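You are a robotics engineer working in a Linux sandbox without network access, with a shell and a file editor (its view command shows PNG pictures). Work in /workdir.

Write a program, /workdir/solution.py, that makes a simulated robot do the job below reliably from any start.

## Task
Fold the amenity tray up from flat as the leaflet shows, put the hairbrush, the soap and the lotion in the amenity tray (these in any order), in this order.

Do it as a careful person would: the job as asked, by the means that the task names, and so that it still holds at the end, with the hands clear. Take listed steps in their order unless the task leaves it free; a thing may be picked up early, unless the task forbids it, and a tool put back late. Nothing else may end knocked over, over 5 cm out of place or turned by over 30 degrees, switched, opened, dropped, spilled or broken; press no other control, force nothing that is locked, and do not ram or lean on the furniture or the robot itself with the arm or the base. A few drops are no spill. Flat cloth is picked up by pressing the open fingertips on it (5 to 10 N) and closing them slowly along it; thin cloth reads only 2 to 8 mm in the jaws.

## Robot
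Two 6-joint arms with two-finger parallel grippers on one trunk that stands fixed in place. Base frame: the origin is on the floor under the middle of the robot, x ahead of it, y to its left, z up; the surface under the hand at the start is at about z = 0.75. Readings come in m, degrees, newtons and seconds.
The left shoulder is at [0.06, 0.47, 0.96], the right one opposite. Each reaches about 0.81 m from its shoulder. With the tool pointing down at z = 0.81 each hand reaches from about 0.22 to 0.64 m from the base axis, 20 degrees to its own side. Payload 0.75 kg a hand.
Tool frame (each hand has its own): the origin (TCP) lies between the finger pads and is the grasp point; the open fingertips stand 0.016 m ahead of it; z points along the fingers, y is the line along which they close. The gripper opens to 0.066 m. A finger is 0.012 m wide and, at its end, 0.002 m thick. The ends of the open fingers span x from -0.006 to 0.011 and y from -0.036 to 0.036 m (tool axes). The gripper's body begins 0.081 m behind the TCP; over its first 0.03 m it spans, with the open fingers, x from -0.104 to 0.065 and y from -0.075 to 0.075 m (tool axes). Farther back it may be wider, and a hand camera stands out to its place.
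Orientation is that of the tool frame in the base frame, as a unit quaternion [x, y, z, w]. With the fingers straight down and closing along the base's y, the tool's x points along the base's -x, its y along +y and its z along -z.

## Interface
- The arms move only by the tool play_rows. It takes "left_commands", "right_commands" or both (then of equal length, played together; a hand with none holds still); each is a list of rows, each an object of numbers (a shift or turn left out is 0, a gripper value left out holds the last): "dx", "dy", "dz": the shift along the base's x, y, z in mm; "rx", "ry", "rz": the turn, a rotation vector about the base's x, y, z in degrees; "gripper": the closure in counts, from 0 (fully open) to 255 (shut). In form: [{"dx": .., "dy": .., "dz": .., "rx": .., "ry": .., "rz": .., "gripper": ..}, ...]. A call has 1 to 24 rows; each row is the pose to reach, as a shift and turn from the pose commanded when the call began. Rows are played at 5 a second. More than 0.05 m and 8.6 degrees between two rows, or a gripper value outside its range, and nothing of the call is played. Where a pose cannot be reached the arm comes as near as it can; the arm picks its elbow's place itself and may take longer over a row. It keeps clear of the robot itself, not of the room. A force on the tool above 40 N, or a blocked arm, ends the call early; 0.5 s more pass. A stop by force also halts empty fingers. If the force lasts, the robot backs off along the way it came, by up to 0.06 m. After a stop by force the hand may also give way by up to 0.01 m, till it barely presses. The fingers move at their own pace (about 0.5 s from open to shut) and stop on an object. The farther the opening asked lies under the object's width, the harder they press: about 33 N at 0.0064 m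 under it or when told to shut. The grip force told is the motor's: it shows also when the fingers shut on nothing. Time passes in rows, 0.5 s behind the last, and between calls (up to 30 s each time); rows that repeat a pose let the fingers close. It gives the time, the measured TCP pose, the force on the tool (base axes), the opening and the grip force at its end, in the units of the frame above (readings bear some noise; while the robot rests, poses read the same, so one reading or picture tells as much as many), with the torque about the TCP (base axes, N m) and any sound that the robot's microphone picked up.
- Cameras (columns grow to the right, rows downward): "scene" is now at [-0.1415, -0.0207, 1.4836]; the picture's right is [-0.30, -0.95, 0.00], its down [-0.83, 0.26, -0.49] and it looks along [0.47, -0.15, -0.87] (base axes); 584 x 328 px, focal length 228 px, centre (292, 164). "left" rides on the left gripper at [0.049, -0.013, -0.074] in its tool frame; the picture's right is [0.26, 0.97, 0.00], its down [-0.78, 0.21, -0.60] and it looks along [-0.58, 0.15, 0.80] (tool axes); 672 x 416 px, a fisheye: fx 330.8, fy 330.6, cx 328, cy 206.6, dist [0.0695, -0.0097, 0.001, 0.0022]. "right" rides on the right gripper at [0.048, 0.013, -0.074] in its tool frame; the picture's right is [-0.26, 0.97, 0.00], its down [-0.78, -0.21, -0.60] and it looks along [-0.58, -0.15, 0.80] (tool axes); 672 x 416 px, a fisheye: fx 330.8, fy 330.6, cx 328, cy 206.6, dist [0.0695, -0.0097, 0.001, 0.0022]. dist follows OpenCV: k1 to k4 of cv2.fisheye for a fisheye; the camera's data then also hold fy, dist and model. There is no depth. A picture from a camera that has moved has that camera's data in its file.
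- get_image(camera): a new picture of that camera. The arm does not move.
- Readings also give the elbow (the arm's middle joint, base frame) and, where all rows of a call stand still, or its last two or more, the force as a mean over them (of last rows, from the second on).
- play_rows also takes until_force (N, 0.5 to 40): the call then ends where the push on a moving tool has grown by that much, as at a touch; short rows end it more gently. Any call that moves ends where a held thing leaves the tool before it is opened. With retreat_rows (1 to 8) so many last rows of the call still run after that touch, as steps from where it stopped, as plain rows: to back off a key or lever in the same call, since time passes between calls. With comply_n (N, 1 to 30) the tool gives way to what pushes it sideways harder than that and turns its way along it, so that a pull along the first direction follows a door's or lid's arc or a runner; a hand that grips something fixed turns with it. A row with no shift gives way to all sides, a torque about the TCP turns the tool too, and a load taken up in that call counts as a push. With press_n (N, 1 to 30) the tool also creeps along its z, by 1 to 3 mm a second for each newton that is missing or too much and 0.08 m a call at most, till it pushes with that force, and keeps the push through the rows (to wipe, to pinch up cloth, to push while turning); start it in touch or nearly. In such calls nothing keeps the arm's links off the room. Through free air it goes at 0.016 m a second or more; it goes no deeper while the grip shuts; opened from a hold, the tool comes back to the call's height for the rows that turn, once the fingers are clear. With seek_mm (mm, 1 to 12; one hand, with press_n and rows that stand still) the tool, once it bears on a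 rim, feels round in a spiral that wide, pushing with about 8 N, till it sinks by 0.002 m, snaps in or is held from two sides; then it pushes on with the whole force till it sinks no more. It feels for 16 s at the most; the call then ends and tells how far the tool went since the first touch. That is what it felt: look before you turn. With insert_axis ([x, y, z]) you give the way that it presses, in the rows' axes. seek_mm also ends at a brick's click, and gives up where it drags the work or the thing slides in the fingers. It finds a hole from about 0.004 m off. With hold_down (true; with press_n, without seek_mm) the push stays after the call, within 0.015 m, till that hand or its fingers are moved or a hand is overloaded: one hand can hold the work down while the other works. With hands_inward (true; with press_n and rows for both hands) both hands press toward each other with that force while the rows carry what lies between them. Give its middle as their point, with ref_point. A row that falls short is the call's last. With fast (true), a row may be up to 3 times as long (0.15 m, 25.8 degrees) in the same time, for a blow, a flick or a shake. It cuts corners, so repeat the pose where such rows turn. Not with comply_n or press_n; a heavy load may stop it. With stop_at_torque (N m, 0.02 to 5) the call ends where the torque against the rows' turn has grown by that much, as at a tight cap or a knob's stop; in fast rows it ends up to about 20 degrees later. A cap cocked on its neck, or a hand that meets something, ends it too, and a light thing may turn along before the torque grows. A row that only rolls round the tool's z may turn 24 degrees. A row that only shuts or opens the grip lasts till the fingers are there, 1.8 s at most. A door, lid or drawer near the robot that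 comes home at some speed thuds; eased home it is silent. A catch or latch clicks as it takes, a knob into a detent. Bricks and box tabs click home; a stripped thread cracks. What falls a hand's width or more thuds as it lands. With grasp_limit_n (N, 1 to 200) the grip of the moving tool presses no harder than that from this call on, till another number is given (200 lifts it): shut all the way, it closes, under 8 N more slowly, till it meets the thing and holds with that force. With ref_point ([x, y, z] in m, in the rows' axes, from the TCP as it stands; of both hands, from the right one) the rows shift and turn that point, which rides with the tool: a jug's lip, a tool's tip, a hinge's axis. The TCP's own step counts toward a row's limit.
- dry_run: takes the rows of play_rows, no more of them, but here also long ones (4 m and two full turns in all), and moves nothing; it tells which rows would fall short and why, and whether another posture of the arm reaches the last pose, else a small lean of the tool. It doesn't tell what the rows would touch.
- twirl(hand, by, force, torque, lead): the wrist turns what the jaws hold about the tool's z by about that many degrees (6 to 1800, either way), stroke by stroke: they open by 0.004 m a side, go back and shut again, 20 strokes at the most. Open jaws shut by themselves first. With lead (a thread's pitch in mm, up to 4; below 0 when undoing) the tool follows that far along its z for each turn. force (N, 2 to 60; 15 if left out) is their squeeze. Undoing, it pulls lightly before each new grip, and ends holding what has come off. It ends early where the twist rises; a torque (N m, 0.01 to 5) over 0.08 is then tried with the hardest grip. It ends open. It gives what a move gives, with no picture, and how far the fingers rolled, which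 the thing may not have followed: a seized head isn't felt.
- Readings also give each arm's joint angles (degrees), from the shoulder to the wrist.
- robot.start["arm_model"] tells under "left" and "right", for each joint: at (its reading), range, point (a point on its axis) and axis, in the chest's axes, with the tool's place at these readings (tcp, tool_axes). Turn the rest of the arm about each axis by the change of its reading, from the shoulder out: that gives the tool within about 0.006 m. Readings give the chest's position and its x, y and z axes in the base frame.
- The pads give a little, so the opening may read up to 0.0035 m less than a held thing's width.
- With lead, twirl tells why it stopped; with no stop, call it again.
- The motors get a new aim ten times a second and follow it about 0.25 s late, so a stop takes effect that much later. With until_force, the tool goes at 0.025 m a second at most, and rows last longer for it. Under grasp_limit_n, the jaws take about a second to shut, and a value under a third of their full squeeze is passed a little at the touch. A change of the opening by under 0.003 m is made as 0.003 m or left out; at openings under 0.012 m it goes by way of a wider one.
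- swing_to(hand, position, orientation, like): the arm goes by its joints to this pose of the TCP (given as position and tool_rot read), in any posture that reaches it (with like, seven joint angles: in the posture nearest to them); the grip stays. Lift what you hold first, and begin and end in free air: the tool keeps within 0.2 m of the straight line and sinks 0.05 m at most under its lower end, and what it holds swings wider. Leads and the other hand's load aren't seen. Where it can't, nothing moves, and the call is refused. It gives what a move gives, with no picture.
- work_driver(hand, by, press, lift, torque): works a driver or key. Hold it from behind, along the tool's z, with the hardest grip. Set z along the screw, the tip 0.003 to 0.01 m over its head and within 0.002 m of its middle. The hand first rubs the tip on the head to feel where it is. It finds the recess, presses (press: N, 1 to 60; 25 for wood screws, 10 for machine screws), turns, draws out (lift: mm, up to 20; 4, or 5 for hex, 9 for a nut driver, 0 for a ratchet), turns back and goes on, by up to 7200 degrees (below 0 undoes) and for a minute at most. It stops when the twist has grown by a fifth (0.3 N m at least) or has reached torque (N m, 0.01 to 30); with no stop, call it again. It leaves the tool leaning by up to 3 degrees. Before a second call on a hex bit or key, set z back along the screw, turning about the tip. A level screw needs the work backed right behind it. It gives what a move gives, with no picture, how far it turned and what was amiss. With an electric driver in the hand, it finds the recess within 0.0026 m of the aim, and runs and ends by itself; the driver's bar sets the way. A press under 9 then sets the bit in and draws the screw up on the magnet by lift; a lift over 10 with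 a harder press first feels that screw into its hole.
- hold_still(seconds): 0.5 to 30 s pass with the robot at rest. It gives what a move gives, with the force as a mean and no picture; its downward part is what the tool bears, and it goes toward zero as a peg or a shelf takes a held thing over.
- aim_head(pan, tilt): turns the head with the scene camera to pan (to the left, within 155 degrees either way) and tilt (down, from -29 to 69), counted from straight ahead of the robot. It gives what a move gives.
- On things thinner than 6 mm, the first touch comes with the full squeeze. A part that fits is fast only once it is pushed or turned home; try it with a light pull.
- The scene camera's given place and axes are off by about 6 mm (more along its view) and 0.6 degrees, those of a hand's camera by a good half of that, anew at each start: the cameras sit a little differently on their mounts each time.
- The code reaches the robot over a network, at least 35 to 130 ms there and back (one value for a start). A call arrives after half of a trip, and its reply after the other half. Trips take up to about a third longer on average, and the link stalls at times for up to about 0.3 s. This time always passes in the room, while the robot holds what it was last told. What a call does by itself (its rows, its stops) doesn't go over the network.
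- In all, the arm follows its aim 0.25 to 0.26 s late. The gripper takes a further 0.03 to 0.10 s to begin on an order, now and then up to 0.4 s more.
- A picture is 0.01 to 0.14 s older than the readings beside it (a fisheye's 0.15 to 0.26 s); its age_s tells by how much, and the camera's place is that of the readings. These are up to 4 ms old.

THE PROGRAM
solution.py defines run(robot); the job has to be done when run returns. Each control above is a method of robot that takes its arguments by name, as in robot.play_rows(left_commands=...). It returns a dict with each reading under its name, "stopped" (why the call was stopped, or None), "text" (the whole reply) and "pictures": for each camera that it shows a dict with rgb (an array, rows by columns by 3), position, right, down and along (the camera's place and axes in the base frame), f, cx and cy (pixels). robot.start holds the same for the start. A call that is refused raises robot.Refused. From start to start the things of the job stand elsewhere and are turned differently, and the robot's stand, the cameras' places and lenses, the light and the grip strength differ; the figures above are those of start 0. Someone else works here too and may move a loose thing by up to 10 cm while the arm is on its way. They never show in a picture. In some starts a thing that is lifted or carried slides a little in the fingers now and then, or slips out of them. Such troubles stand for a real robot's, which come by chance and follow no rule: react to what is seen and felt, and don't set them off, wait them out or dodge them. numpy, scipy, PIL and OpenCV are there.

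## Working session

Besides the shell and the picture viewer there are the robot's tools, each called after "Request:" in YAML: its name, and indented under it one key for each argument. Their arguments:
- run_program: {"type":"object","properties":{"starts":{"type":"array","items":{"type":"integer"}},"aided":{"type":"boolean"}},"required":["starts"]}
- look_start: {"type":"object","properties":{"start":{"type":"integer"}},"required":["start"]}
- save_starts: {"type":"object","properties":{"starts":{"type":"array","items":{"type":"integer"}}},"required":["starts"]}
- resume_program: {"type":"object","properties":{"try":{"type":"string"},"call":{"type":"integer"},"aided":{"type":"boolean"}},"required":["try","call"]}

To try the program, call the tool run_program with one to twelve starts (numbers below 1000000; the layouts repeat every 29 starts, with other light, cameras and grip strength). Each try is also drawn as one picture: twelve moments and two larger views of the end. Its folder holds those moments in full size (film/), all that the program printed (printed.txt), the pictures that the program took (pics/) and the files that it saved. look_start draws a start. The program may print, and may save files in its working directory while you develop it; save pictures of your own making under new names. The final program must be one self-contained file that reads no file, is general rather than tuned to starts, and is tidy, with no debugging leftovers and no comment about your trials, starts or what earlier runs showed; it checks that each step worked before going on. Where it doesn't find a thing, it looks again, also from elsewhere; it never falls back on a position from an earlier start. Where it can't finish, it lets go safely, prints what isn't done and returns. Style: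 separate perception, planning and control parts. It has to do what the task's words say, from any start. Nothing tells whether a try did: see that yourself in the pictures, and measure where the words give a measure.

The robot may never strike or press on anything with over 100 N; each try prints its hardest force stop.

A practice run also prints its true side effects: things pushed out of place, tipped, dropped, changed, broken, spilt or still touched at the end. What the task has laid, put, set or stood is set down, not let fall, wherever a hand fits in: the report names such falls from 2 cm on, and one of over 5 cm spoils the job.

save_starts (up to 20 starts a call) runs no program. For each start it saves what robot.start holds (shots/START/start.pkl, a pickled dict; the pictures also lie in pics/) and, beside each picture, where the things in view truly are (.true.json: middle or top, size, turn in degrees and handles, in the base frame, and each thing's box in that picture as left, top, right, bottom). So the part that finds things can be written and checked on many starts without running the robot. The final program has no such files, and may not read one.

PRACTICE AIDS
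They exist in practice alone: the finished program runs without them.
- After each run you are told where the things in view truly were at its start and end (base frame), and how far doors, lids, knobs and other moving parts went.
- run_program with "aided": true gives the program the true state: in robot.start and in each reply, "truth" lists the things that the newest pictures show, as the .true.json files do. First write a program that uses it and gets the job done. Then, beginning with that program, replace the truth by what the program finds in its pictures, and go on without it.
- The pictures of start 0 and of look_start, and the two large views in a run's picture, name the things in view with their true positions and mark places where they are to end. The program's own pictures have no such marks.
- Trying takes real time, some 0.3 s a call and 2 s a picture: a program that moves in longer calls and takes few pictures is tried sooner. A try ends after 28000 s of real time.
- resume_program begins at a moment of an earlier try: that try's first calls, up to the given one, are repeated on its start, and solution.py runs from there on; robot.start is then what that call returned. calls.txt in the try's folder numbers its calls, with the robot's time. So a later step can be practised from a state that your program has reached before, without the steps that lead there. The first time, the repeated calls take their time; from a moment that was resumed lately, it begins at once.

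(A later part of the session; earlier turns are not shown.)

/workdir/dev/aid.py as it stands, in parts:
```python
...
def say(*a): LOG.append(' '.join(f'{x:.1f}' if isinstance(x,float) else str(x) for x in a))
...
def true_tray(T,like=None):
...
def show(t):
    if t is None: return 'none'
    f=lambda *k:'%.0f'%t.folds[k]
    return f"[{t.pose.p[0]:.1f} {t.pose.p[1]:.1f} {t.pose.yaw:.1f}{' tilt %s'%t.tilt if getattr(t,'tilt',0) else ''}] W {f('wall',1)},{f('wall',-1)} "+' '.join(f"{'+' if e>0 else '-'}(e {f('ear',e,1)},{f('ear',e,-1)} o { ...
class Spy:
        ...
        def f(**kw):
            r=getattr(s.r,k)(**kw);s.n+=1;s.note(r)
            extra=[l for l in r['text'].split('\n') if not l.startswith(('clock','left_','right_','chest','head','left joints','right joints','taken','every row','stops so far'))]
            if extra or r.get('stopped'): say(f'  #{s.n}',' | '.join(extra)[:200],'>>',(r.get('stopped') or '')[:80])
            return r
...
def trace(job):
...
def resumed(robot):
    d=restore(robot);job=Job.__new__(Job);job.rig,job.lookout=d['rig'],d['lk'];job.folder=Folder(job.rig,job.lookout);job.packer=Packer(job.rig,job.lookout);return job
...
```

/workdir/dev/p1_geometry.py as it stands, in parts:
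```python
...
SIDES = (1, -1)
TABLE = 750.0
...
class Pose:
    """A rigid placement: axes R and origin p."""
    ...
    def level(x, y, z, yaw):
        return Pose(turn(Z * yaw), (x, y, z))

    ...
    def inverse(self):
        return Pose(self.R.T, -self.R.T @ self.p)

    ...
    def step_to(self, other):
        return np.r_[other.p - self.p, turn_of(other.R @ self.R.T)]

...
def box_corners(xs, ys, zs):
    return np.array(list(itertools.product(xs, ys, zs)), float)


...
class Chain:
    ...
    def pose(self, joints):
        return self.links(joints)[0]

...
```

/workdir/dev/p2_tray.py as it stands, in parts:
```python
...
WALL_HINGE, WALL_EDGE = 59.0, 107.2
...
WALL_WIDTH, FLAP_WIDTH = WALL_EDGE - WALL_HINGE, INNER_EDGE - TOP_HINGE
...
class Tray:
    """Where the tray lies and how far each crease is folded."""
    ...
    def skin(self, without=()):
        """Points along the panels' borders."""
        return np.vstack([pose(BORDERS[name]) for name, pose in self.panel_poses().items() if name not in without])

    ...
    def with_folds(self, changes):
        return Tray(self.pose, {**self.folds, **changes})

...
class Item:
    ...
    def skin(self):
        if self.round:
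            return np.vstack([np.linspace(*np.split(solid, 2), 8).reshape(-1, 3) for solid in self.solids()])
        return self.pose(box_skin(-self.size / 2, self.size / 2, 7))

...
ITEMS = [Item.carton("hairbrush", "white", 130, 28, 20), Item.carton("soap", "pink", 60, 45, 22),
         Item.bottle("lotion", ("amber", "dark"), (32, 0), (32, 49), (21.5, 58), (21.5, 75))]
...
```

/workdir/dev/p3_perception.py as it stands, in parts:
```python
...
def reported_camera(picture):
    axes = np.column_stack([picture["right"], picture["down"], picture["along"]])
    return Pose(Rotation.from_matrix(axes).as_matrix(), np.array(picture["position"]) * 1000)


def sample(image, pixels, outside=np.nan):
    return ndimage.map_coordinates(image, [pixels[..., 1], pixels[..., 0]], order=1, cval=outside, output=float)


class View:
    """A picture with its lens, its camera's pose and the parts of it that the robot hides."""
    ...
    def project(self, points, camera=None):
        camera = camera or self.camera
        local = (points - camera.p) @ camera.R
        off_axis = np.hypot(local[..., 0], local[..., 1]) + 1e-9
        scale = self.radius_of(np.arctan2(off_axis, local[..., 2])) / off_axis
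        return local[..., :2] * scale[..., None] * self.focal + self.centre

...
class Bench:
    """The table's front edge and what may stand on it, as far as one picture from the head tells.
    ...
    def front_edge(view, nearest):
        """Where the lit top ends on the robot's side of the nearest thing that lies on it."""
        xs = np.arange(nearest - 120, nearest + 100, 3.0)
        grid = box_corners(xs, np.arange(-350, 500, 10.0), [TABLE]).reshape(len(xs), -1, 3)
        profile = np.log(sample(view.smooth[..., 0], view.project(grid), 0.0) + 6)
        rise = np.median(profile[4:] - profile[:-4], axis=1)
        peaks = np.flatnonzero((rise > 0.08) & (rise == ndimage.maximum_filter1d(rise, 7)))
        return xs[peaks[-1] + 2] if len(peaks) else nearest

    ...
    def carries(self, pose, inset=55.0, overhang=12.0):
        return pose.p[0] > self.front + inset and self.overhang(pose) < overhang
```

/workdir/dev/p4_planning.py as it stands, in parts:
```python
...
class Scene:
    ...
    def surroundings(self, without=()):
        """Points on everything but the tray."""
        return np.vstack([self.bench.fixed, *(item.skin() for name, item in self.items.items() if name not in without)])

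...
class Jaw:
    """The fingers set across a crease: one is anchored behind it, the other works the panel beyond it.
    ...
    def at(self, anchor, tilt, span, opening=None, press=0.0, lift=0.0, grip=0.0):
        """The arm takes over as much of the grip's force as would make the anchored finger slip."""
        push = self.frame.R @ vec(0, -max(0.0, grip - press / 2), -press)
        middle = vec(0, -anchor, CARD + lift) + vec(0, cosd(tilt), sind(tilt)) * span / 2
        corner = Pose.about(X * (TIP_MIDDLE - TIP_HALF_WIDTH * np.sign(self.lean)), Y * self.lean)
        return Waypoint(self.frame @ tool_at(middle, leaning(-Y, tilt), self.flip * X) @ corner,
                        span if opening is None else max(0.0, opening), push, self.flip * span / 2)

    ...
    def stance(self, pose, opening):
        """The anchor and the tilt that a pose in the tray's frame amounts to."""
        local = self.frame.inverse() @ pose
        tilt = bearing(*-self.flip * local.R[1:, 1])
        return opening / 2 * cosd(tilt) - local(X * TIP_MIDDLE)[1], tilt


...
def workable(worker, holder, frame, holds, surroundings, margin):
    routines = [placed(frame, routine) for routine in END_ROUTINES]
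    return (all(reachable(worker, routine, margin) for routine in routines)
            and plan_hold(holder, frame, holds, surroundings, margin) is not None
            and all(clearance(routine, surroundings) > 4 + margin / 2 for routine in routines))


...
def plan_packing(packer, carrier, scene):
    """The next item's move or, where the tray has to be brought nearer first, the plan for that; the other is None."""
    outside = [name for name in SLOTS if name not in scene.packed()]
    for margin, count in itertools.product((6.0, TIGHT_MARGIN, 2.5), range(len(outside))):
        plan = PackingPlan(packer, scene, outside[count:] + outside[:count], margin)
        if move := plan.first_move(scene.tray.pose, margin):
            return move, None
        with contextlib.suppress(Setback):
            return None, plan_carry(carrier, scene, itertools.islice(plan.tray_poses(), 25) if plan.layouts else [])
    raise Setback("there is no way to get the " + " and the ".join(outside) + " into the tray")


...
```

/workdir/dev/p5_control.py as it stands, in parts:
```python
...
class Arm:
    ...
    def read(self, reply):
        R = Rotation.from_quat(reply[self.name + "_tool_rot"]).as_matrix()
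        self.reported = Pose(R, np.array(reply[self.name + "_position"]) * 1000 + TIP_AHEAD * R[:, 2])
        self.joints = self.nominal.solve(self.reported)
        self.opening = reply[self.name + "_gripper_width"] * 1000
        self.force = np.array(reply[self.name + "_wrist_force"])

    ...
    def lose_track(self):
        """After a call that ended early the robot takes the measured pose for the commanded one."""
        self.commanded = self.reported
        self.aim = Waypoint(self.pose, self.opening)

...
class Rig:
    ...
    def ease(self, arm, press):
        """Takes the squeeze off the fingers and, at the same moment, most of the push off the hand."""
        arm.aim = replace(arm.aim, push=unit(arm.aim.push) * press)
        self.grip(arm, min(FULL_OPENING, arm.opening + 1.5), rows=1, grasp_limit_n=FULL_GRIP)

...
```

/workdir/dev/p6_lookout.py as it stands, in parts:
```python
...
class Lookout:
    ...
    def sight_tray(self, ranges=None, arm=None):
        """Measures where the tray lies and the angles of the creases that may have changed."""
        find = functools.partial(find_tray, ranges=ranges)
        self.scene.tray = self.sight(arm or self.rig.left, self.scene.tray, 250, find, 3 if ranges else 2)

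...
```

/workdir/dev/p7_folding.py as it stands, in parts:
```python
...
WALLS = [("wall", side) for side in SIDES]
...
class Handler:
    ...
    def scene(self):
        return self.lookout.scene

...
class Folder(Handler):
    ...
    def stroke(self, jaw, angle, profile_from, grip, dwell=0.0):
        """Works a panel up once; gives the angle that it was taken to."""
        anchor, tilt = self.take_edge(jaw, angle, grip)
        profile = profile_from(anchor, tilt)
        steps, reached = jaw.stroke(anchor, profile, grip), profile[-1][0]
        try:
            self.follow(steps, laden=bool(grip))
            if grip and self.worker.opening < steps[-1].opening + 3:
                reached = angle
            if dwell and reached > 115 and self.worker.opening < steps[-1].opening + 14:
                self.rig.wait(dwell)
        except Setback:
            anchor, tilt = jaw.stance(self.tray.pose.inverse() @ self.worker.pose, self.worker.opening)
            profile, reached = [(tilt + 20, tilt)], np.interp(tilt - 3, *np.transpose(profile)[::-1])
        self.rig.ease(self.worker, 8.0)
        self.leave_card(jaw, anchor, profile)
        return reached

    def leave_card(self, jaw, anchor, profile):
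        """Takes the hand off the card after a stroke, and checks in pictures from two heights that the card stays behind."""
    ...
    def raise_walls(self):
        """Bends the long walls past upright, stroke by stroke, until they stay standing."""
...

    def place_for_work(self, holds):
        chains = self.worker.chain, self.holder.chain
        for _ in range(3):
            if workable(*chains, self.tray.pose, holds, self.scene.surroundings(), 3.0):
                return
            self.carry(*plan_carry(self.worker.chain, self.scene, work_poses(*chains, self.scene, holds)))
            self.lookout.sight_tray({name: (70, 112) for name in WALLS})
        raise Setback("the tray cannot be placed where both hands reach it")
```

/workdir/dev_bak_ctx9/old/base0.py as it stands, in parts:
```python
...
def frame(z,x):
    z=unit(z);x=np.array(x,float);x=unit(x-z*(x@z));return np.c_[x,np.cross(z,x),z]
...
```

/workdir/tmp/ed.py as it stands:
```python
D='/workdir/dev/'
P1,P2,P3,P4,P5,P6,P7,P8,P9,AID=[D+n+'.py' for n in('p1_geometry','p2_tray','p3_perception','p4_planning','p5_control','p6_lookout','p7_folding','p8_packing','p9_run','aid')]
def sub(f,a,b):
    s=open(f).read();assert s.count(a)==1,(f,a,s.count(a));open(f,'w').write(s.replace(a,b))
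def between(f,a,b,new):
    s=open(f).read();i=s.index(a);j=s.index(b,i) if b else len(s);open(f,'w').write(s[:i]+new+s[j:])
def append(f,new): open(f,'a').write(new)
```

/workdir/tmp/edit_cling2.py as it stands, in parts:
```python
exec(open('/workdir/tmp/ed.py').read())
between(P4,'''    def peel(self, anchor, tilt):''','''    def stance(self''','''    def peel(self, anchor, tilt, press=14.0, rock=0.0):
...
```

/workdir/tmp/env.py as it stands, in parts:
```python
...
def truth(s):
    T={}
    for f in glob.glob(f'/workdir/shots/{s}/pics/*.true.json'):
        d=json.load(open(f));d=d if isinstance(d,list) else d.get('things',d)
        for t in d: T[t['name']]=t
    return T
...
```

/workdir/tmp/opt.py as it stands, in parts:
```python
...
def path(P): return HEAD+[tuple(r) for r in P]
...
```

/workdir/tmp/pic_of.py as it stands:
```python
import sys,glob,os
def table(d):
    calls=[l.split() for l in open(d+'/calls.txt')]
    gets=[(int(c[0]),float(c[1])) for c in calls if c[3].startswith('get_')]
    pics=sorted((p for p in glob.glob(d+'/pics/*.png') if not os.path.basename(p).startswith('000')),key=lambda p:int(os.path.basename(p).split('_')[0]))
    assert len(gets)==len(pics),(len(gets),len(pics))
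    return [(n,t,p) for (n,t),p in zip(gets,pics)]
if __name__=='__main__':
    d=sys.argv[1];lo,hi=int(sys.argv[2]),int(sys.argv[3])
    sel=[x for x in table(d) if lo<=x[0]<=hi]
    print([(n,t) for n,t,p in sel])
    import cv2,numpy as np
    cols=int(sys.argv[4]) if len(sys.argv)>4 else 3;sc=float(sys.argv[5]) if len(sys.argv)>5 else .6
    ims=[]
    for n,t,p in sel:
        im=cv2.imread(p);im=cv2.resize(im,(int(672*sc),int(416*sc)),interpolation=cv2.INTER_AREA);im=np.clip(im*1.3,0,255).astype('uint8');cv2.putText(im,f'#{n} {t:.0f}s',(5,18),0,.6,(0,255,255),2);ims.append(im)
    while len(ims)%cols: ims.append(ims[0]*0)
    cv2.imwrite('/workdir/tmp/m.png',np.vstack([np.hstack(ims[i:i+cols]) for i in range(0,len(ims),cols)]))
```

View /workdir/tmp/m.png

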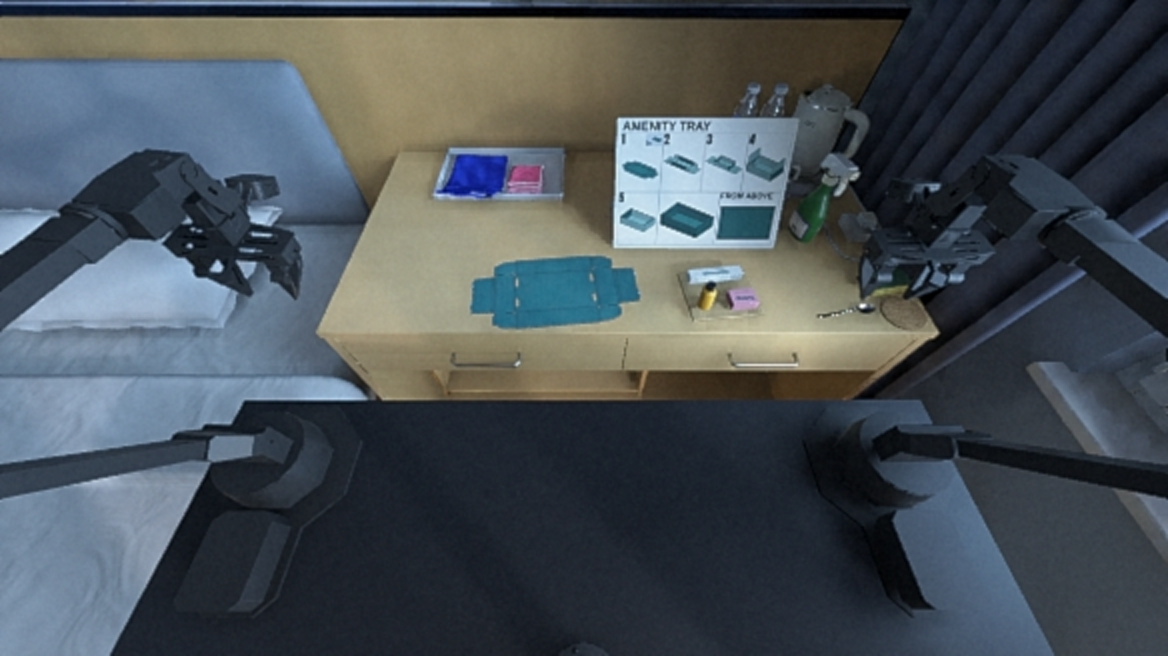

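```bash
cd /workdir; cat > tmp/fe2.py <<'E'
exec(open('/workdir/tmp/env.py').read())
import os
def load_pic(p):
    j=json.load(open(p[:-4]+'.json'));j['rgb']=cv2.imread(p)[...,::-1].copy();return j
L={}
for s in range(29):
    T=truth(s);t=T.get('amenity tray')
    ref=[(T[n]['centre'][0]*1000-d) for n,d in (('teaspoon',55),('coaster',55),('sponge',145),('surface spray bottle',320),('right desk drawer',186)) if n in T]
    tray=Tray(Pose.level(t['centre'][0]*1000,t['centre'][1]*1000,750,t['yaw'])) if t else None
    near=min([tray.skin()[:,0].min()] if tray else [999])
    its=[]
    for it in ITEMS:
        if it.name in T and not it.round:
            c=T[it.name];its.append(it.at(Pose.level(*(np.array(c['centre'])*1000),c['yaw'])))
    ni=min([i.skin()[:,0].min() for i in its] or [999])
    L[s]=(np.median(ref) if ref else np.nan,near,ni)
print(' '.join('%d:%.0f/%.0f/%.0f'%(s,*v) for s,v in L.items()))
D=[]
for d in sorted(glob.glob('runs/*_start*')):
    s=int(d.split('start')[-1]);r=int(os.path.basename(d)[:3])
    if r<76: continue
    ps=sorted(glob.glob(d+'/pics/*_scene.png'));ps=[p for p in ps if 0<int(os.path.basename(p).split('_')[0])<130][:3]
    for p in ps: D.append((r,s,p))
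pickle.dump((L,D),open('tmp/fe.pkl','wb'));print(len(D),len({s for r,s,p in D}))
E
python3 tmp/fe2.py
```

```text
0:nan/289/358 1:nan/348/325 2:nan/241/274 3:nan/253/331 4:nan/152/260 5:nan/203/312 6:nan/253/245 7:nan/388/437 8:nan/241/265 9:nan/408/394 10:nan/321/363 11:nan/161/226 12:330/369/379 13:nan/314/377 14:nan/405/416 15:nan/435/379 16:nan/255/288 17:nan/250/282 18:nan/415/398 19:nan/391/393 20:nan/355/426 21:nan/345/353 22:nan/222/262 23:nan/338/290 24:nan/338/349 25:nan/403/378 26:nan/163/232 27:nan/161/226 28:nan/322/322
288 92
```

```bash
cd /workdir; cat > tmp/fe3.py <<'E'
exec(open('/workdir/tmp/env.py').read())
import os
def load_pic(p):
    j=json.load(open(p[:-4]+'.json'));j['rgb']=cv2.imread(p)[...,::-1].copy();return j
L,D=pickle.load(open('tmp/fe.pkl','rb'))
R={}
for r,s,p in D:
    pic=load_pic(p);v=View(pic,reported_camera(pic));near=min(L[s%29][1:])
    xs = np.arange(near - 120, near + 100, 3.0)
    grid = box_corners(xs, np.arange(-350, 500, 10.0), [TABLE]).reshape(len(xs), -1, 3)
    profile = np.log(sample(v.smooth[..., 0], v.project(grid), 0.0) + 6)
    rise = np.median(profile[4:] - profile[:-4], axis=1)
    peaks = np.flatnonzero((rise > 0.025) & (rise == ndimage.maximum_filter1d(rise, 7)))
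    R.setdefault(s%29,{}).setdefault(s,[]).append([(int(xs[k+2]),int(100*rise[k])) for k in peaks[-3:]])
for l in sorted(R):
    print(l,'near %.0f'%min(L[l][1:]),' | '.join(f"{s}: "+' '.join('%d/%d'%x for x in v[-1]) for s,v in R[l].items()))
E
python3 tmp/fe3.py
```

```text
0 near 289 58: 223/89 286/29 | 203: 223/97 259/4 286/30 | 261: 217/103 256/4 280/34
1 near 325 30: 223/101 253/2 283/34 | 204: 211/68 271/31 | 262: 223/96 286/37
2 near 241 31: 207/123 228/3 | 89: 228/127 255/3 | 205: 210/133 | 263: 204/111 261/3
3 near 253 61: 219/93 279/33 | 206: 213/93 276/31 | 264: 222/102 285/22
4 near 152 33: 212/92 236/3 | 207: 215/103 | 265: 215/114
5 near 203 34: 211/83 | 208: 217/85 | 266: 208/87
6 near 245 35: 215/102 | 93: 215/99 | 209: 200/79 | 267: 227/92
7 near 388 36: 325/3 340/3 367/15 | 210: 289/17 352/3 388/14 | 268: 307/3 331/3 370/6
8 near 241 37: 220/128 277/2 | 211: 217/129 277/2 | 269: 226/133
9 near 394 38: 279/5 330/18 | 96: 309/2 330/28 | 212: 315/4 342/17 | 241: 309/6 330/19 | 270: 309/5 333/15
10 near 321 39: 225/105 288/13 | 213: 216/102 279/44 | 242: 222/97 285/28 | 271: 216/90 255/3 279/33
11 near 161 40: 221/117 254/3 | 98: 215/115 | 243: 224/121 251/4 | 272: 221/113 251/4
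12 near 369 70: 261/2 291/5 318/18 | 244: 255/10 312/6 336/17 | 273: 330/31
13 near 314 71: 281/2 305/5 335/16 | 216: 248/14 311/5 338/14 | 245: 260/2 293/6 320/16 | 274: 245/21 281/3 329/14
14 near 405 72: 335/3 356/3 386/17 | 217: 302/4 323/5 371/13 | 246: 317/4 356/2 383/20 | 275: 329/4 371/15
15 near 379 73: 309/4 333/23 | 247: 306/4 327/29 | 276: 267/2 306/6 327/21
16 near 255 74: 225/70 | 248: 222/84
17 near 250 75: 210/81 | 104: 216/82 285/3 | 249: 222/90
18 near 398 47: 313/3 343/21 | 105: 295/2 328/29 | 221: 313/4 343/24 | 250: 295/3 319/5 340/22
19 near 391 77: 277/2 313/3 337/24 | 251: 337/18
20 near 355 78: 291/16 336/4 387/11 | 223: 300/2 342/2 369/10 | 252: 300/2 333/3 366/8
21 near 345 50: 245/20 305/5 335/15 | 224: 257/2 299/7 320/20 | 253: 233/15 293/5 317/23
22 near 222 109: 218/100 | 254: 218/84
23 near 290 110: 214/111 247/2 | 255: 217/84
24 near 338 111: 223/99 286/35 | 256: 223/59 280/29
25 near 378 83: 285/2 324/5 351/22 | 228: 300/3 336/16 | 257: 333/31
26 near 163 113: 210/115 237/4 | 200: 234/120 | 258: 222/111 249/4
27 near 161 85: 209/118 236/4 | 114: 212/100 236/3 | 201: 224/98 248/4 | 259: 224/111 251/3
28 near 322 115: 211/94 277/36 | 202: 211/89 277/31 | 260: 217/107 256/2 283/28
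```

```bash
cd /workdir; cat > tmp/fe4.py <<'E'
exec(open('/workdir/tmp/env.py').read())
import os
def load_pic(p):
    j=json.load(open(p[:-4]+'.json'));j['rgb']=cv2.imread(p)[...,::-1].copy();return j
L,D=pickle.load(open('tmp/fe.pkl','rb'))
seen=set()
for r,s,p in D[::-1]:
    if s%29 not in (7,20,14,10,13) or s in seen: continue
    seen.add(s)
    pic=load_pic(p);v=View(pic,reported_camera(pic));near=min(L[s%29][1:])
    xs = np.arange(near - 120, near + 100, 3.0)
    grid = box_corners(xs, np.arange(-350, 500, 10.0), [TABLE]).reshape(len(xs), -1, 3)
    out=[]
    for c in (0,2):
        profile = np.log(sample(v.smooth[..., c], v.project(grid), 0.0) + 6)
        rise = np.median(profile[4:] - profile[:-4], axis=1)
        peaks = np.flatnonzero((rise > 0.025) & (rise == ndimage.maximum_filter1d(rise, 7)))
        out.append(' '.join('%d/%d'%(xs[k+2],100*rise[k]) for k in peaks[-3:]))
    print(s%29,s,' || '.join(out))
E
python3 tmp/fe4.py | sort -n; python3 tmp/pic_of.py runs/102_start268 9 60 4 0.5
```

```text
7 210 289/17 352/3 388/14 || 331/2 358/3 388/22
7 268 307/3 331/3 370/6 || 307/3 340/3 370/11
7 36 325/3 340/3 367/15 || 295/3 334/3 367/23
10 213 216/102 279/44 || 219/47 261/3 279/53
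10 242 222/97 285/28 || 222/47 285/39
10 271 216/90 255/3 279/33 || 219/46 255/4 279/41
10 39 225/105 288/13 || 225/54 264/3 288/23
13 216 248/14 311/5 338/14 || 248/22 311/5 338/22
13 245 260/2 293/6 320/16 || 233/25 293/6 317/26
13 274 245/21 281/3 329/14 || 272/2 305/3 329/24
13 71 281/2 305/5 335/16 || 281/3 308/5 335/22
14 217 302/4 323/5 371/13 || 305/3 338/4 371/24
14 246 317/4 356/2 383/20 || 317/3 356/4 383/32
14 275 329/4 371/15 || 344/3 377/22
14 72 335/3 356/3 386/17 || 332/3 359/4 386/25
20 223 300/2 342/2 369/10 || 273/19 339/3 369/19
20 252 300/2 333/3 366/8 || 300/3 336/4 366/16
20 78 291/16 336/4 387/11 || 333/3 360/3 387/21
[(10, 16.3), (13, 21.6), (16, 27.3), (20, 37.2), (23, 43.2), (26, 48.6), (30, 58.1), (34, 67.8), (37, 73.0), (40, 78.1), (44, 88.3), (47, 94.2), (50, 99.8), (54, 110.4), (57, 116.5), (60, 123.9)]
```

View /workdir/tmp/m.png

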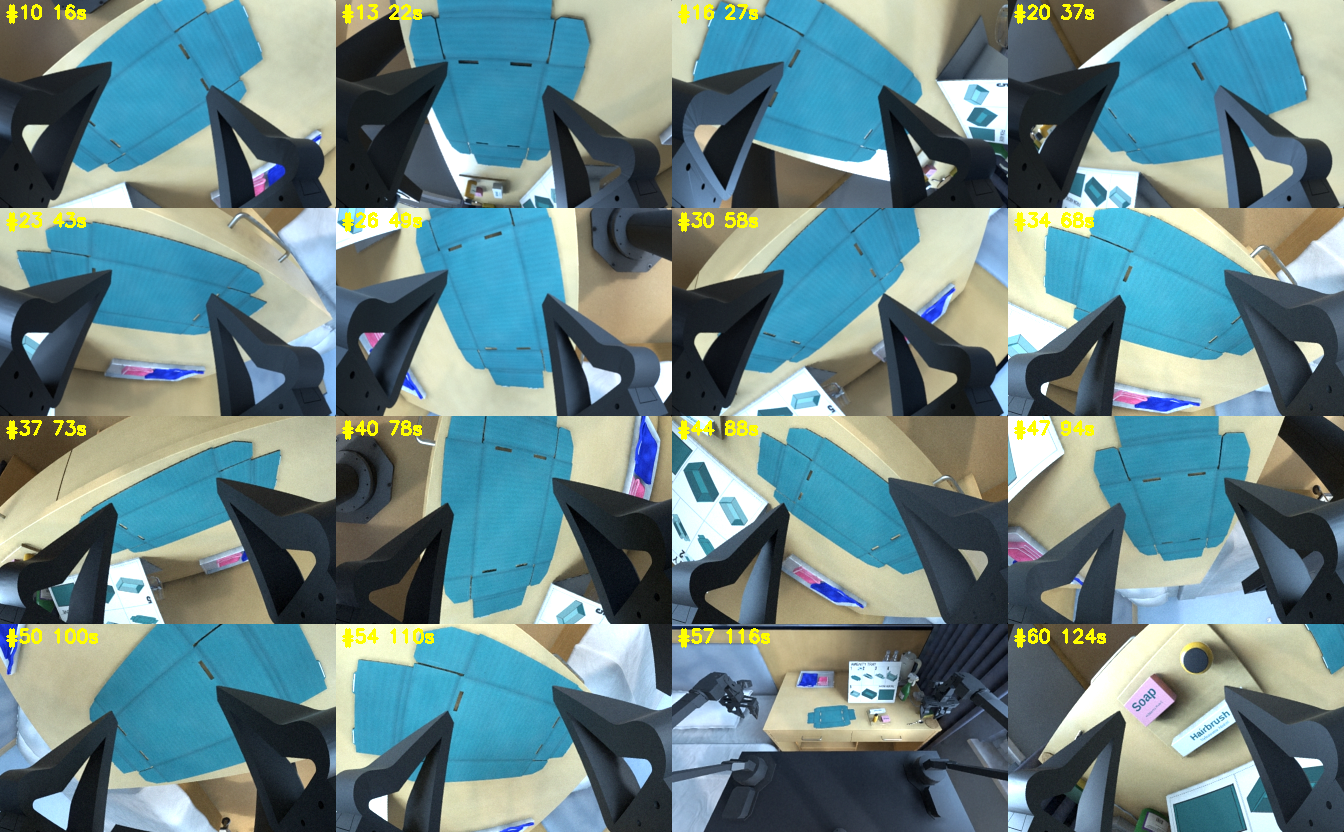

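```bash
cd /workdir; cat > tmp/fe5.py <<'E'
exec(open('/workdir/tmp/env.py').read())
import os
def load_pic(p):
    j=json.load(open(p[:-4]+'.json'));j['rgb']=cv2.imread(p)[...,::-1].copy();return j
L,D=pickle.load(open('tmp/fe.pkl','rb'))
F={**dict.fromkeys((0,1,3,10,24,28),280),**dict.fromkeys((2,4,5,6,8,11,16,17,22,23,26,27),217),**dict.fromkeys((7,14,20),378),**dict.fromkeys((9,12,13,15,18,19,21,25),330)}
out={}
for r,s,p in D:
    pic=load_pic(p);v=View(pic,reported_camera(pic));near=min(L[s%29][1:]);f=F[s%29]
    xs = np.arange(near - 120, near + 100, 3.0)
    grid = box_corners(xs, np.arange(-350, 500, 10.0), [TABLE]).reshape(len(xs), -1, 3)
    P=[np.log(sample(v.smooth[..., c], v.project(grid), 0.0) + 6) for c in range(3)]
    for name,profile in (('red',P[0]),('blue',P[2]),('blue+sat',1.5*P[2]-.5*P[0])):
        rise = np.median(profile[4:] - profile[:-4], axis=1);x=xs[2:-2]
        k=np.argmax(np.where(abs(x-f)<24,rise,-9))
        out.setdefault((name,f),[]).append((rise[k],rise[x>x[k]+16].max(initial=-9),rise[(x<x[k]-16)&(x>x[k]-70)].max(initial=-9),s))
for k,v in sorted(out.items()):
    v=np.array(v);print(k,len(v),'edge min %.3f (%d)  false beyond max %.3f (%d)  seam max %.3f'%(v[:,0].min(),v[v[:,0].argmin(),3],v[:,1].max(),v[v[:,1].argmax(),3],v[:,2].max()))
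E
python3 tmp/fe5.py; grep -n "carries\|overhang\|\.front" dev/p*.py
```

```text
('blue', 217) 114 edge min 0.388 (248)  false beyond max 0.278 (110)  seam max 0.287
('blue', 280) 54 edge min 0.225 (39)  false beyond max 0.014 (58)  seam max 0.549
('blue', 330) 84 edge min 0.224 (216)  false beyond max 0.016 (276)  seam max 0.071
('blue', 378) 36 edge min 0.120 (268)  false beyond max 0.011 (78)  seam max 0.046
('blue+sat', 217) 114 edge min 0.374 (248)  false beyond max 0.059 (269)  seam max 0.122
('blue+sat', 280) 54 edge min 0.274 (39)  false beyond max 0.028 (115)  seam max 0.334
('blue+sat', 330) 84 edge min 0.269 (216)  false beyond max 0.032 (47)  seam max 0.073
('blue+sat', 378) 36 edge min 0.154 (268)  false beyond max 0.019 (36)  seam max 0.049
('red', 217) 114 edge min 0.704 (74)  false beyond max 0.491 (209)  seam max 0.019
('red', 280) 54 edge min 0.132 (39)  false beyond max 0.022 (58)  seam max 1.076
('red', 330) 84 edge min 0.135 (274)  false beyond max 0.006 (212)  seam max 0.076
('red', 378) 36 edge min 0.066 (268)  false beyond max 0.006 (217)  seam max 0.055
dev/p3_perception.py:481:                if guess.pose.p[0] > bench.front - 15:
dev/p3_perception.py:503:        self.front = self.front_edge(view, np.vstack([thing.skin() for thing in (tray, *items)])[:, 0].min())
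dev/p3_perception.py:505:        xs, ys, zs = np.arange(self.front + 15, 900, self.CELL), np.arange(-560, 561, self.CELL), np.arange(0, 330, self.CELL)
dev/p3_perception.py:534:    def overhang(self, pose):
dev/p3_perception.py:536:        return self.front - pose(PRISMS["floor"])[:, 0].min()
dev/p3_perception.py:538:    def carries(self, pose, inset=55.0, overhang=12.0):
dev/p3_perception.py:539:        return pose.p[0] > self.front + inset and self.overhang(pose) < overhang
dev/p4_planning.py:318:            if not scene.bench.carries(goal.pose) or room(goal.pose) < gap:
dev/p4_planning.py:443:    frames = [frame for frame in frames if scene.bench.carries(frame, 60, 7) and room(frame) > 10]
dev/p4_planning.py:608:            return (2 * max(540, distance(frame)) + 2 * max(0, bench.overhang(frame) + 10)
dev/p4_planning.py:613:        frames = sorted((frame for frame in frames if distance(frame) < 690 and bench.carries(frame, 75, 28)), key=cost)
```

```bash
cd /workdir; cat > solution.py <<'E'
def run(robot):
    s=robot.start
    print(s.get('stopped'))
    print('\n'.join(l for l in s['text'].split('\n') if not l.startswith(('right_','chest','head','left_elbow','left_moment')))[:900])
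E
```

```text
(no output)
```

Request:
resume_program:
  try: "102_start269"
  call: 146
  aided: true

```text
start 269: the program ran to its end; ended at 288 s after 0 calls; force stops 0; side effects: amenity back is still touched; picture: runs/104_start269/film.png
truly, at the start (base frame, m): amenity tray middle [0.35, 0.288, 0.751], turned -91.0 degrees; hairbrush middle [0.364, -0.097, 0.768], turned 106.0 degrees; amenity tray inside top [0.354, 0.288, 0.753], turned -91.0 degrees; soap middle [0.295, -0.159, 0.769], turned 106.0 degrees; lotion middle [0.27, -0.072, 0.795], turned 106.0 degrees; amenity tray left back ear middle [0.434, 0.408, 0.751], turned to 0.0 degrees (shut 90.0, open 0.0); toiletries board middle [0.318, -0.11, 0.754], turned 106.0 degrees; amenity tray left outer wall middle [0.352, 0.411, 0.751], turned to 0.0 degrees (shut 90.0, open 0.0); amenity tray left wall top middle [0.352, 0.438, 0.751], turned to -0.0 degrees (shut 90.0, open 0.0); amenity tray back wall middle [0.433, 0.287, 0.751], turned to -0.0 degrees (shut 90.0, open 0.0); amenity tray left inner wall middle [0.353, 0.465, 0.751], turned to -0.0 degrees (shut 90.0, open 0.0); amenity tray right inner wall middle [0.348, 0.112, 0.751], turned to -0.0 degrees (shut 90.0, open 0.0); amenity tray right wall top middle [0.348, 0.139, 0.751], turned to -0.0 degrees (shut 90.0, open 0.0); amenity tray left front ear middle [0.27, 0.41, 0.751], turned to -0.0 degrees (shut 90.0, open 0.0); amenity tray right front ear middle [0.267, 0.169, 0.751], turned to 0.0 degrees (shut 90.0, open 0.0); amenity tray right outer wall middle [0.349, 0.166, 0.751], turned to 0.0 degrees (shut 90.0, open 0.0)
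truly, at the end (base frame, m): amenity tray middle [0.379, 0.285, 0.751], turned -91.0 degrees; hairbrush middle [0.364, -0.097, 0.768], turned 106.0 degrees; amenity tray inside top [0.383, 0.285, 0.753], turned -91.0 degrees; soap middle [0.295, -0.159, 0.769], turned 106.0 degrees; lotion middle [0.27, -0.072, 0.795], turned 106.0 degrees; amenity tray back wall middle [0.453, 0.284, 0.771], turned to 52.7 degrees (shut 90.0, open 0.0); amenity tray right back ear middle [0.45, 0.163, 0.77], turned to 0.1 degrees (shut 90.0, open 0.0); amenity tray right outer wall middle [0.378, 0.162, 0.752], turned to 0.1 degrees (shut 90.0, open 0.0); amenity tray right wall top middle [0.377, 0.135, 0.752], turned to -0.0 degrees (shut 90.0, open 0.0); amenity tray front wall middle [0.297, 0.286, 0.757], turned to 12.3 degrees (shut 90.0, open 0.0); amenity tray left back ear middle [0.454, 0.404, 0.77], turned to 0.1 degrees (shut 90.0, open 0.0); amenity tray right inner wall middle [0.377, 0.108, 0.752], turned to -0.0 degrees (shut 90.0, open 0.0); amenity tray left outer wall middle [0.381, 0.407, 0.752], turned to 0.2 degrees (shut 90.0, open 0.0); amenity tray right front ear middle [0.296, 0.165, 0.756], turned to 0.0 degrees (shut 90.0, open 0.0); amenity tray left wall top middle [0.381, 0.435, 0.752], turned to -0.0 degrees (shut 90.0, open 0.0); amenity tray left front ear middle [0.3, 0.407, 0.756], turned to 0.1 degrees (shut 90.0, open 0.0)
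truly, parts that move: amenity tray left back ear turns from 90 (shut) to 0 (open) degrees: 0 at the start, 0 to 0.1 on the way, 0.1 at the end; amenity tray left outer wall turns from 90 (shut) to 0 (open) degrees: 0 at the start, 0 to 0.2 on the way, 0.2 at the end; amenity tray left wall top turns from 90 (shut) to 0 (open) degrees: -0 at the start, -0 to -0 on the way, -0 at the end; amenity tray back wall turns from 90 (shut) to 0 (open) degrees: -0 at the start, -0 to 52.7 on the way, 52.7 at the end; amenity tray left inner wall turns from 90 (shut) to 0 (open) degrees: -0 at the start, -0 to -0 on the way, -0 at the end; amenity tray right inner wall turns from 90 (shut) to 0 (open) degrees: -0 at the start, -0 to -0 on the way, -0 at the end; amenity tray right wall top turns from 90 (shut) to 0 (open) degrees: -0 at the start, -0 to -0 on the way, -0 at the end; amenity tray left front ear turns from 90 (shut) to 0 (open) degrees: -0 at the start, -0 to 0.1 on the way, 0.1 at the end
None
clock: 288.4
left_position: [0.4304, 0.2371, 0.7765]
left_tool_rot: [0.682, 0.642, 0.24, 0.257]
left_wrist_force: [2.4, -0.9, 20.8]
left_gripper_width: 0.044
left_grasp_force: 9.6
left_joint angles: [43.2, 28.4, 0.0, 125.3, -106.0, 25.9, 49.8]
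left joints allow a turn about the tool's z of: [220.0, -120.0]
```

Request:
resume_program:
  try: "102_start269"
  call: 147
  aided: true

```text
start 269: the program ran to its end; ended at 289 s after 0 calls; force stops 0; side effects: amenity is still touched; amenity back is still touched; picture: runs/105_start269/film.png
truly, at the start (base frame, m): amenity tray middle [0.35, 0.288, 0.751], turned -91.0 degrees; hairbrush middle [0.364, -0.097, 0.768], turned 106.0 degrees; amenity tray inside top [0.354, 0.288, 0.753], turned -91.0 degrees; soap middle [0.295, -0.159, 0.769], turned 106.0 degrees; lotion middle [0.27, -0.072, 0.795], turned 106.0 degrees; amenity tray left back ear middle [0.434, 0.408, 0.751], turned to 0.0 degrees (shut 90.0, open 0.0); toiletries board middle [0.318, -0.11, 0.754], turned 106.0 degrees; amenity tray left outer wall middle [0.352, 0.411, 0.751], turned to 0.0 degrees (shut 90.0, open 0.0); amenity tray left wall top middle [0.352, 0.438, 0.751], turned to -0.0 degrees (shut 90.0, open 0.0); amenity tray back wall middle [0.433, 0.287, 0.751], turned to -0.0 degrees (shut 90.0, open 0.0); amenity tray left inner wall middle [0.353, 0.465, 0.751], turned to -0.0 degrees (shut 90.0, open 0.0); amenity tray right inner wall middle [0.348, 0.112, 0.751], turned to -0.0 degrees (shut 90.0, open 0.0); amenity tray right wall top middle [0.348, 0.139, 0.751], turned to -0.0 degrees (shut 90.0, open 0.0); amenity tray left front ear middle [0.27, 0.41, 0.751], turned to -0.0 degrees (shut 90.0, open 0.0); amenity tray right front ear middle [0.267, 0.169, 0.751], turned to 0.0 degrees (shut 90.0, open 0.0); amenity tray right outer wall middle [0.349, 0.166, 0.751], turned to 0.0 degrees (shut 90.0, open 0.0)
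truly, at the end (base frame, m): amenity tray middle [0.379, 0.285, 0.751], turned -91.0 degrees; hairbrush middle [0.364, -0.097, 0.768], turned 106.0 degrees; amenity tray inside top [0.383, 0.285, 0.753], turned -91.0 degrees; soap middle [0.295, -0.159, 0.769], turned 106.0 degrees; lotion middle [0.27, -0.072, 0.795], turned 106.0 degrees; amenity tray back wall middle [0.452, 0.284, 0.772], turned to 56.0 degrees (shut 90.0, open 0.0); amenity tray right back ear middle [0.449, 0.163, 0.77], turned to 0.1 degrees (shut 90.0, open 0.0); amenity tray right outer wall middle [0.378, 0.162, 0.752], turned to 0.1 degrees (shut 90.0, open 0.0); amenity tray right wall top middle [0.377, 0.135, 0.752], turned to -0.0 degrees (shut 90.0, open 0.0); amenity tray front wall middle [0.297, 0.286, 0.757], turned to 12.3 degrees (shut 90.0, open 0.0); amenity tray right inner wall middle [0.377, 0.108, 0.752], turned to -0.0 degrees (shut 90.0, open 0.0); amenity tray left outer wall middle [0.381, 0.407, 0.752], turned to 0.2 degrees (shut 90.0, open 0.0); amenity tray right front ear middle [0.296, 0.165, 0.756], turned to 0.0 degrees (shut 90.0, open 0.0); amenity tray left wall top middle [0.381, 0.435, 0.752], turned to -0.0 degrees (shut 90.0, open 0.0); amenity tray left front ear middle [0.3, 0.407, 0.756], turned to 0.1 degrees (shut 90.0, open 0.0); amenity tray left inner wall middle [0.382, 0.462, 0.752], turned to -0.0 degrees (shut 90.0, open 0.0)
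truly, parts that move: amenity tray left back ear turns from 90 (shut) to 0 (open) degrees: 0 at the start, 0 to 0.1 on the way, 0.1 at the end; amenity tray left outer wall turns from 90 (shut) to 0 (open) degrees: 0 at the start, 0 to 0.2 on the way, 0.2 at the end; amenity tray left wall top turns from 90 (shut) to 0 (open) degrees: -0 at the start, -0 to -0 on the way, -0 at the end; amenity tray back wall turns from 90 (shut) to 0 (open) degrees: -0 at the start, -0 to 56 on the way, 56 at the end; amenity tray left inner wall turns from 90 (shut) to 0 (open) degrees: -0 at the start, -0 to -0 on the way, -0 at the end; amenity tray right inner wall turns from 90 (shut) to 0 (open) degrees: -0 at the start, -0 to -0 on the way, -0 at the end; amenity tray right wall top turns from 90 (shut) to 0 (open) degrees: -0 at the start, -0 to -0 on the way, -0 at the end; amenity tray left front ear turns from 90 (shut) to 0 (open) degrees: -0 at the start, -0 to 0.1 on the way, 0.1 at the end
None
clock: 289.4
left_position: [0.4281, 0.2377, 0.7759]
left_tool_rot: [0.677, 0.631, 0.259, 0.276]
left_wrist_force: [1.5, -0.1, 22.6]
left_gripper_width: 0.044
left_grasp_force: 9.7
left_joint angles: [44.3, 29.2, 0.0, 127.0, -113.6, 29.8, 57.9]
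left joints allow a turn about the tool's z of: [230.0, -110.0]
```

Request:
resume_program:
  try: "102_start269"
  call: 148
  aided: true

```text
start 269: the program ran to its end; ended at 290 s after 0 calls; force stops 1, the hardest at 40 N; side effects: amenity is still touched; picture: runs/106_start269/film.png
truly, at the start (base frame, m): amenity tray middle [0.35, 0.288, 0.751], turned -91.0 degrees; hairbrush middle [0.364, -0.097, 0.768], turned 106.0 degrees; amenity tray inside top [0.354, 0.288, 0.753], turned -91.0 degrees; soap middle [0.295, -0.159, 0.769], turned 106.0 degrees; lotion middle [0.27, -0.072, 0.795], turned 106.0 degrees; amenity tray left back ear middle [0.434, 0.408, 0.751], turned to 0.0 degrees (shut 90.0, open 0.0); toiletries board middle [0.318, -0.11, 0.754], turned 106.0 degrees; amenity tray left outer wall middle [0.352, 0.411, 0.751], turned to 0.0 degrees (shut 90.0, open 0.0); amenity tray left wall top middle [0.352, 0.438, 0.751], turned to -0.0 degrees (shut 90.0, open 0.0); amenity tray back wall middle [0.433, 0.287, 0.751], turned to -0.0 degrees (shut 90.0, open 0.0); amenity tray left inner wall middle [0.353, 0.465, 0.751], turned to -0.0 degrees (shut 90.0, open 0.0); amenity tray right inner wall middle [0.348, 0.112, 0.751], turned to -0.0 degrees (shut 90.0, open 0.0); amenity tray right wall top middle [0.348, 0.139, 0.751], turned to -0.0 degrees (shut 90.0, open 0.0); amenity tray left front ear middle [0.27, 0.41, 0.751], turned to -0.0 degrees (shut 90.0, open 0.0); amenity tray right front ear middle [0.267, 0.169, 0.751], turned to 0.0 degrees (shut 90.0, open 0.0); amenity tray right outer wall middle [0.349, 0.166, 0.751], turned to 0.0 degrees (shut 90.0, open 0.0)
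truly, at the end (base frame, m): amenity tray middle [0.38, 0.285, 0.752], turned -91.0 degrees; hairbrush middle [0.364, -0.097, 0.768], turned 106.0 degrees; amenity tray inside top [0.384, 0.284, 0.754], turned -91.0 degrees; soap middle [0.295, -0.159, 0.769], turned 106.0 degrees; lotion middle [0.27, -0.072, 0.795], turned 106.0 degrees; amenity tray back wall middle [0.461, 0.283, 0.762], turned to 24.8 degrees (shut 90.0, open 0.0); amenity tray right back ear middle [0.458, 0.163, 0.762], turned to 0.1 degrees (shut 90.0, open 0.0); amenity tray right outer wall middle [0.378, 0.162, 0.753], turned to 0.1 degrees (shut 90.0, open 0.0); amenity tray right wall top middle [0.378, 0.135, 0.753], turned to -0.0 degrees (shut 90.0, open 0.0); amenity tray front wall middle [0.298, 0.286, 0.757], turned to 12.3 degrees (shut 90.0, open 0.0); amenity tray right inner wall middle [0.378, 0.108, 0.753], turned to -0.0 degrees (shut 90.0, open 0.0); amenity tray left outer wall middle [0.382, 0.407, 0.752], turned to 0.3 degrees (shut 90.0, open 0.0); amenity tray right front ear middle [0.297, 0.165, 0.758], turned to 0.0 degrees (shut 90.0, open 0.0); amenity tray left wall top middle [0.382, 0.434, 0.752], turned to -0.0 degrees (shut 90.0, open 0.0); amenity tray left front ear middle [0.301, 0.406, 0.756], turned to 0.1 degrees (shut 90.0, open 0.0); amenity tray left inner wall middle [0.383, 0.461, 0.752], turned to -0.0 degrees (shut 90.0, open 0.0)
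truly, parts that move: amenity tray left back ear turns from 90 (shut) to 0 (open) degrees: 0 at the start, 0 to 0.1 on the way, 0.1 at the end; amenity tray left outer wall turns from 90 (shut) to 0 (open) degrees: 0 at the start, 0 to 0.3 on the way, 0.3 at the end; amenity tray left wall top turns from 90 (shut) to 0 (open) degrees: -0 at the start, -0 to -0 on the way, -0 at the end; amenity tray back wall turns from 90 (shut) to 0 (open) degrees: -0 at the start, -0 to 56 on the way, 24.8 at the end; amenity tray left inner wall turns from 90 (shut) to 0 (open) degrees: -0 at the start, -0 to -0 on the way, -0 at the end; amenity tray right inner wall turns from 90 (shut) to 0 (open) degrees: -0 at the start, -0 to -0 on the way, -0 at the end; amenity tray right wall top turns from 90 (shut) to 0 (open) degrees: -0 at the start, -0 to -0 on the way, -0 at the end; amenity tray left front ear turns from 90 (shut) to 0 (open) degrees: -0 at the start, -0 to 0.1 on the way, 0.1 at the end
stopped in row 1 (left hand): the force on the tool passed its limit at 40 N (the readings are from after the stop); the commanded pose is now the measured one
clock: 290.3
left_position: [0.4302, 0.2376, 0.779]
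left_tool_rot: [0.679, 0.624, 0.268, 0.28]
left_wrist_force: [-1.0, 0.2, 0.4]
left_gripper_width: 0.0503
left_grasp_force: 0.0
left_joint angles: [44.4, 29.1, 0.0, 127.1, -114.5, 30.8, 57.9]
left joints allow a turn about the tool's z of: [230.0, -110.0]
stops so far: 1, the hardest at 40 N
stopped in row 1 (left hand): the force on the tool passed its limit at 40 N (the readings are from after the stop); the commanded pose is now the measured one
```

```bash
cd /workdir; cp -r dev dev_bak_v101; python3 - <<'E'
exec(open('/workdir/tmp/ed.py').read())
sub(P7,'''        self.rig.ease(self.worker, 8.0)
        self.leave_card''','''        with contextlib.suppress(Setback):
            self.rig.ease(self.worker, 8.0)
        self.leave_card''')
sub(P7,'''            if workable(*chains, self.tray.pose, holds, self.scene.surroundings(), 3.0):
                return''','''            if (self.scene.bench.carries(self.tray.pose, 48, 20)
                    and workable(*chains, self.tray.pose, holds, self.scene.surroundings(), 3.0)):
                return''')
sub(P7,'''    def place_for_work(self, holds):
''','''    def place_for_work(self, holds):
        """Carries the tray to where the table bears the holding hand's push and both hands reach, unless it lies so."""
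''')
sub(P3,'''        """Where the lit top ends on the robot's side of the nearest thing that lies on it."""''',
'''        """Where the top ends on the robot's side of the nearest thing that lies on it; its face is darker, most of all in blue."""''')
sub(P3,'''profile = np.log(sample(view.smooth[..., 0], view.project(grid), 0.0) + 6)''','''profile = np.log(sample(view.smooth[..., 2], view.project(grid), 0.0) + 6)''')
sub(P3,'''(rise > 0.08) & (rise == ndimage.maximum_filter1d(rise, 7))''','''(rise > 0.05) & (rise == ndimage.maximum_filter1d(rise, 7))''')
E
cat > tmp/fe6.py <<'E'
exec(open('/workdir/tmp/env.py').read())
def load_pic(p):
    j=json.load(open(p[:-4]+'.json'));j['rgb']=cv2.imread(p)[...,::-1].copy();return j
L,D=pickle.load(open('tmp/fe.pkl','rb'));R={}
for r,s,p in D:
    pic=load_pic(p);v=View(pic,reported_camera(pic));R.setdefault(s%29,[]).append(Bench.front_edge(v,min(L[s%29][1:])))
print(' '.join('%d:%.0f-%.0f'%(l,min(v),max(v)) for l,v in sorted(R.items())))
E
python3 tmp/fe6.py; grep -E "stroke|sight|drag" runs/103_start269/log.txt | head -8 | cut -c1-130
cat > dev/e10.py <<'E'
def experiment(robot):
    job=resumed(robot);robot.n=148;lk=job.lookout;rig=job.rig;f=job.folder;arm=rig.left
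    rig.reply=robot.start
    for a in rig.arms: a.read(robot.start);a.adrift=True
    arm.lose_track();arm.accepted=arm.commanded,arm.aim
    t=true_tray(TRUTH,f.tray.pose);say(show(f.tray),show(t))
    f.scene.tray=f.tray.at(t.pose).with_folds({('wall',1):12.,('wall',-1):12.})
    side=int(np.sign((t.pose.inverse()@arm.pose).p[1]))
    jaws=[Jaw(Pose.level(st,side*WALL_HINGE,0,90-90*side),fl,WALL_WIDTH,le) for st in(0,30,-30,60,-60) for fl in SIDES for le in(0,10,-10,17,-17)]
    jaw=min(jaws,key=lambda j:np.linalg.norm((t.pose@j.at(12,46,45).pose).step_to(arm.pose)))
    anchor,tilt=jaw.stance(t.pose.inverse()@arm.pose,arm.opening);say('jaw',jaw.frame.p,jaw.flip,jaw.lean,'stance',float(anchor),float(tilt))
    anchor=14.;profile=jaw.profile(anchor,12.,-2.,46,150)
    trace(job);f.leave_card(jaw,anchor,profile);lk.sight_tray({n:(0,112) for n in WALLS});job.raise_walls();say('WALLS')
E
ls runs/103_start269/*.pkl | tr '\n' ' '
```

```text
0:280-286 1:271-286 2:208-229 3:277-286 4:212-215 5:212-233 6:218-242 7:367-388 8:217-244 9:331-343 10:279-288 11:215-224 12:318-336 13:317-338 14:372-387 15:328-334 16:225-240 17:226-238 18:329-344 19:337-340 20:367-388 21:318-336 22:222-231 23:230-233 24:281-287 25:333-348 26:214-238 27:212-233 28:277-283
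#88 sight 0.000 0.000 err [ 1.5 -0.7] -0.0 T [378.4 292.0 -89.0] W 0,0 |  W 0,0
drag [20]  #88 tip 38,-63,122 e 0,1,-1 F -2,-1,1 w 65.9/66 G 0  W 0,0 slid -1,1 
#104 stroke at [30. 59.] 0 from 0.0 to 0.0
#113 sight 0.000 0.000 err [0.9 0.1] -0.0 T [374.3 291.8 -89.1] W 9,0 |  W 8,0
#129 stroke at [  0. -59.] 0 from 0.0 to 0.0
#138 sight 0.000 0.000 err [ 0.7 -0.1] -0.1 T [380.6 290.7 -89.3] W 9,13 |  W 9,14
#155 stroke at [30. 59.] 0 from 8.8 to 69.7
#164 sight 0.000 0.000 err [0.8 0.2] -0.0 T [371.9 291.8 -89.4] W 25,13 |  W 25,13
runs/103_start269/cp113.pkl runs/103_start269/cp138.pkl runs/103_start269/cp164.pkl runs/103_start269/cp189.pkl runs/103_start269/cp215.pkl runs/103_start269/cp241.pkl runs/103_start269/cp267.pkl runs/103_start269/cp294.pkl runs/103_start269/cp319.pkl runs/103_start269/cp336.pkl runs/103_start269/cp358.pkl runs/103_start269/cp421.pkl runs/103_start269/cp441.pkl runs/103_start269/cp463.pkl runs/103_start269/cp531.pkl runs/103_start269/cp537.pkl runs/103_start269/cp575.pkl runs/103_start269/cp615.pkl runs/103_start269/cp654.pkl runs/103_start269/cp695.pkl runs/103_start269/cp75.pkl runs/103_start269/cp88.pkl runs/103_start269/views.pkl 
```

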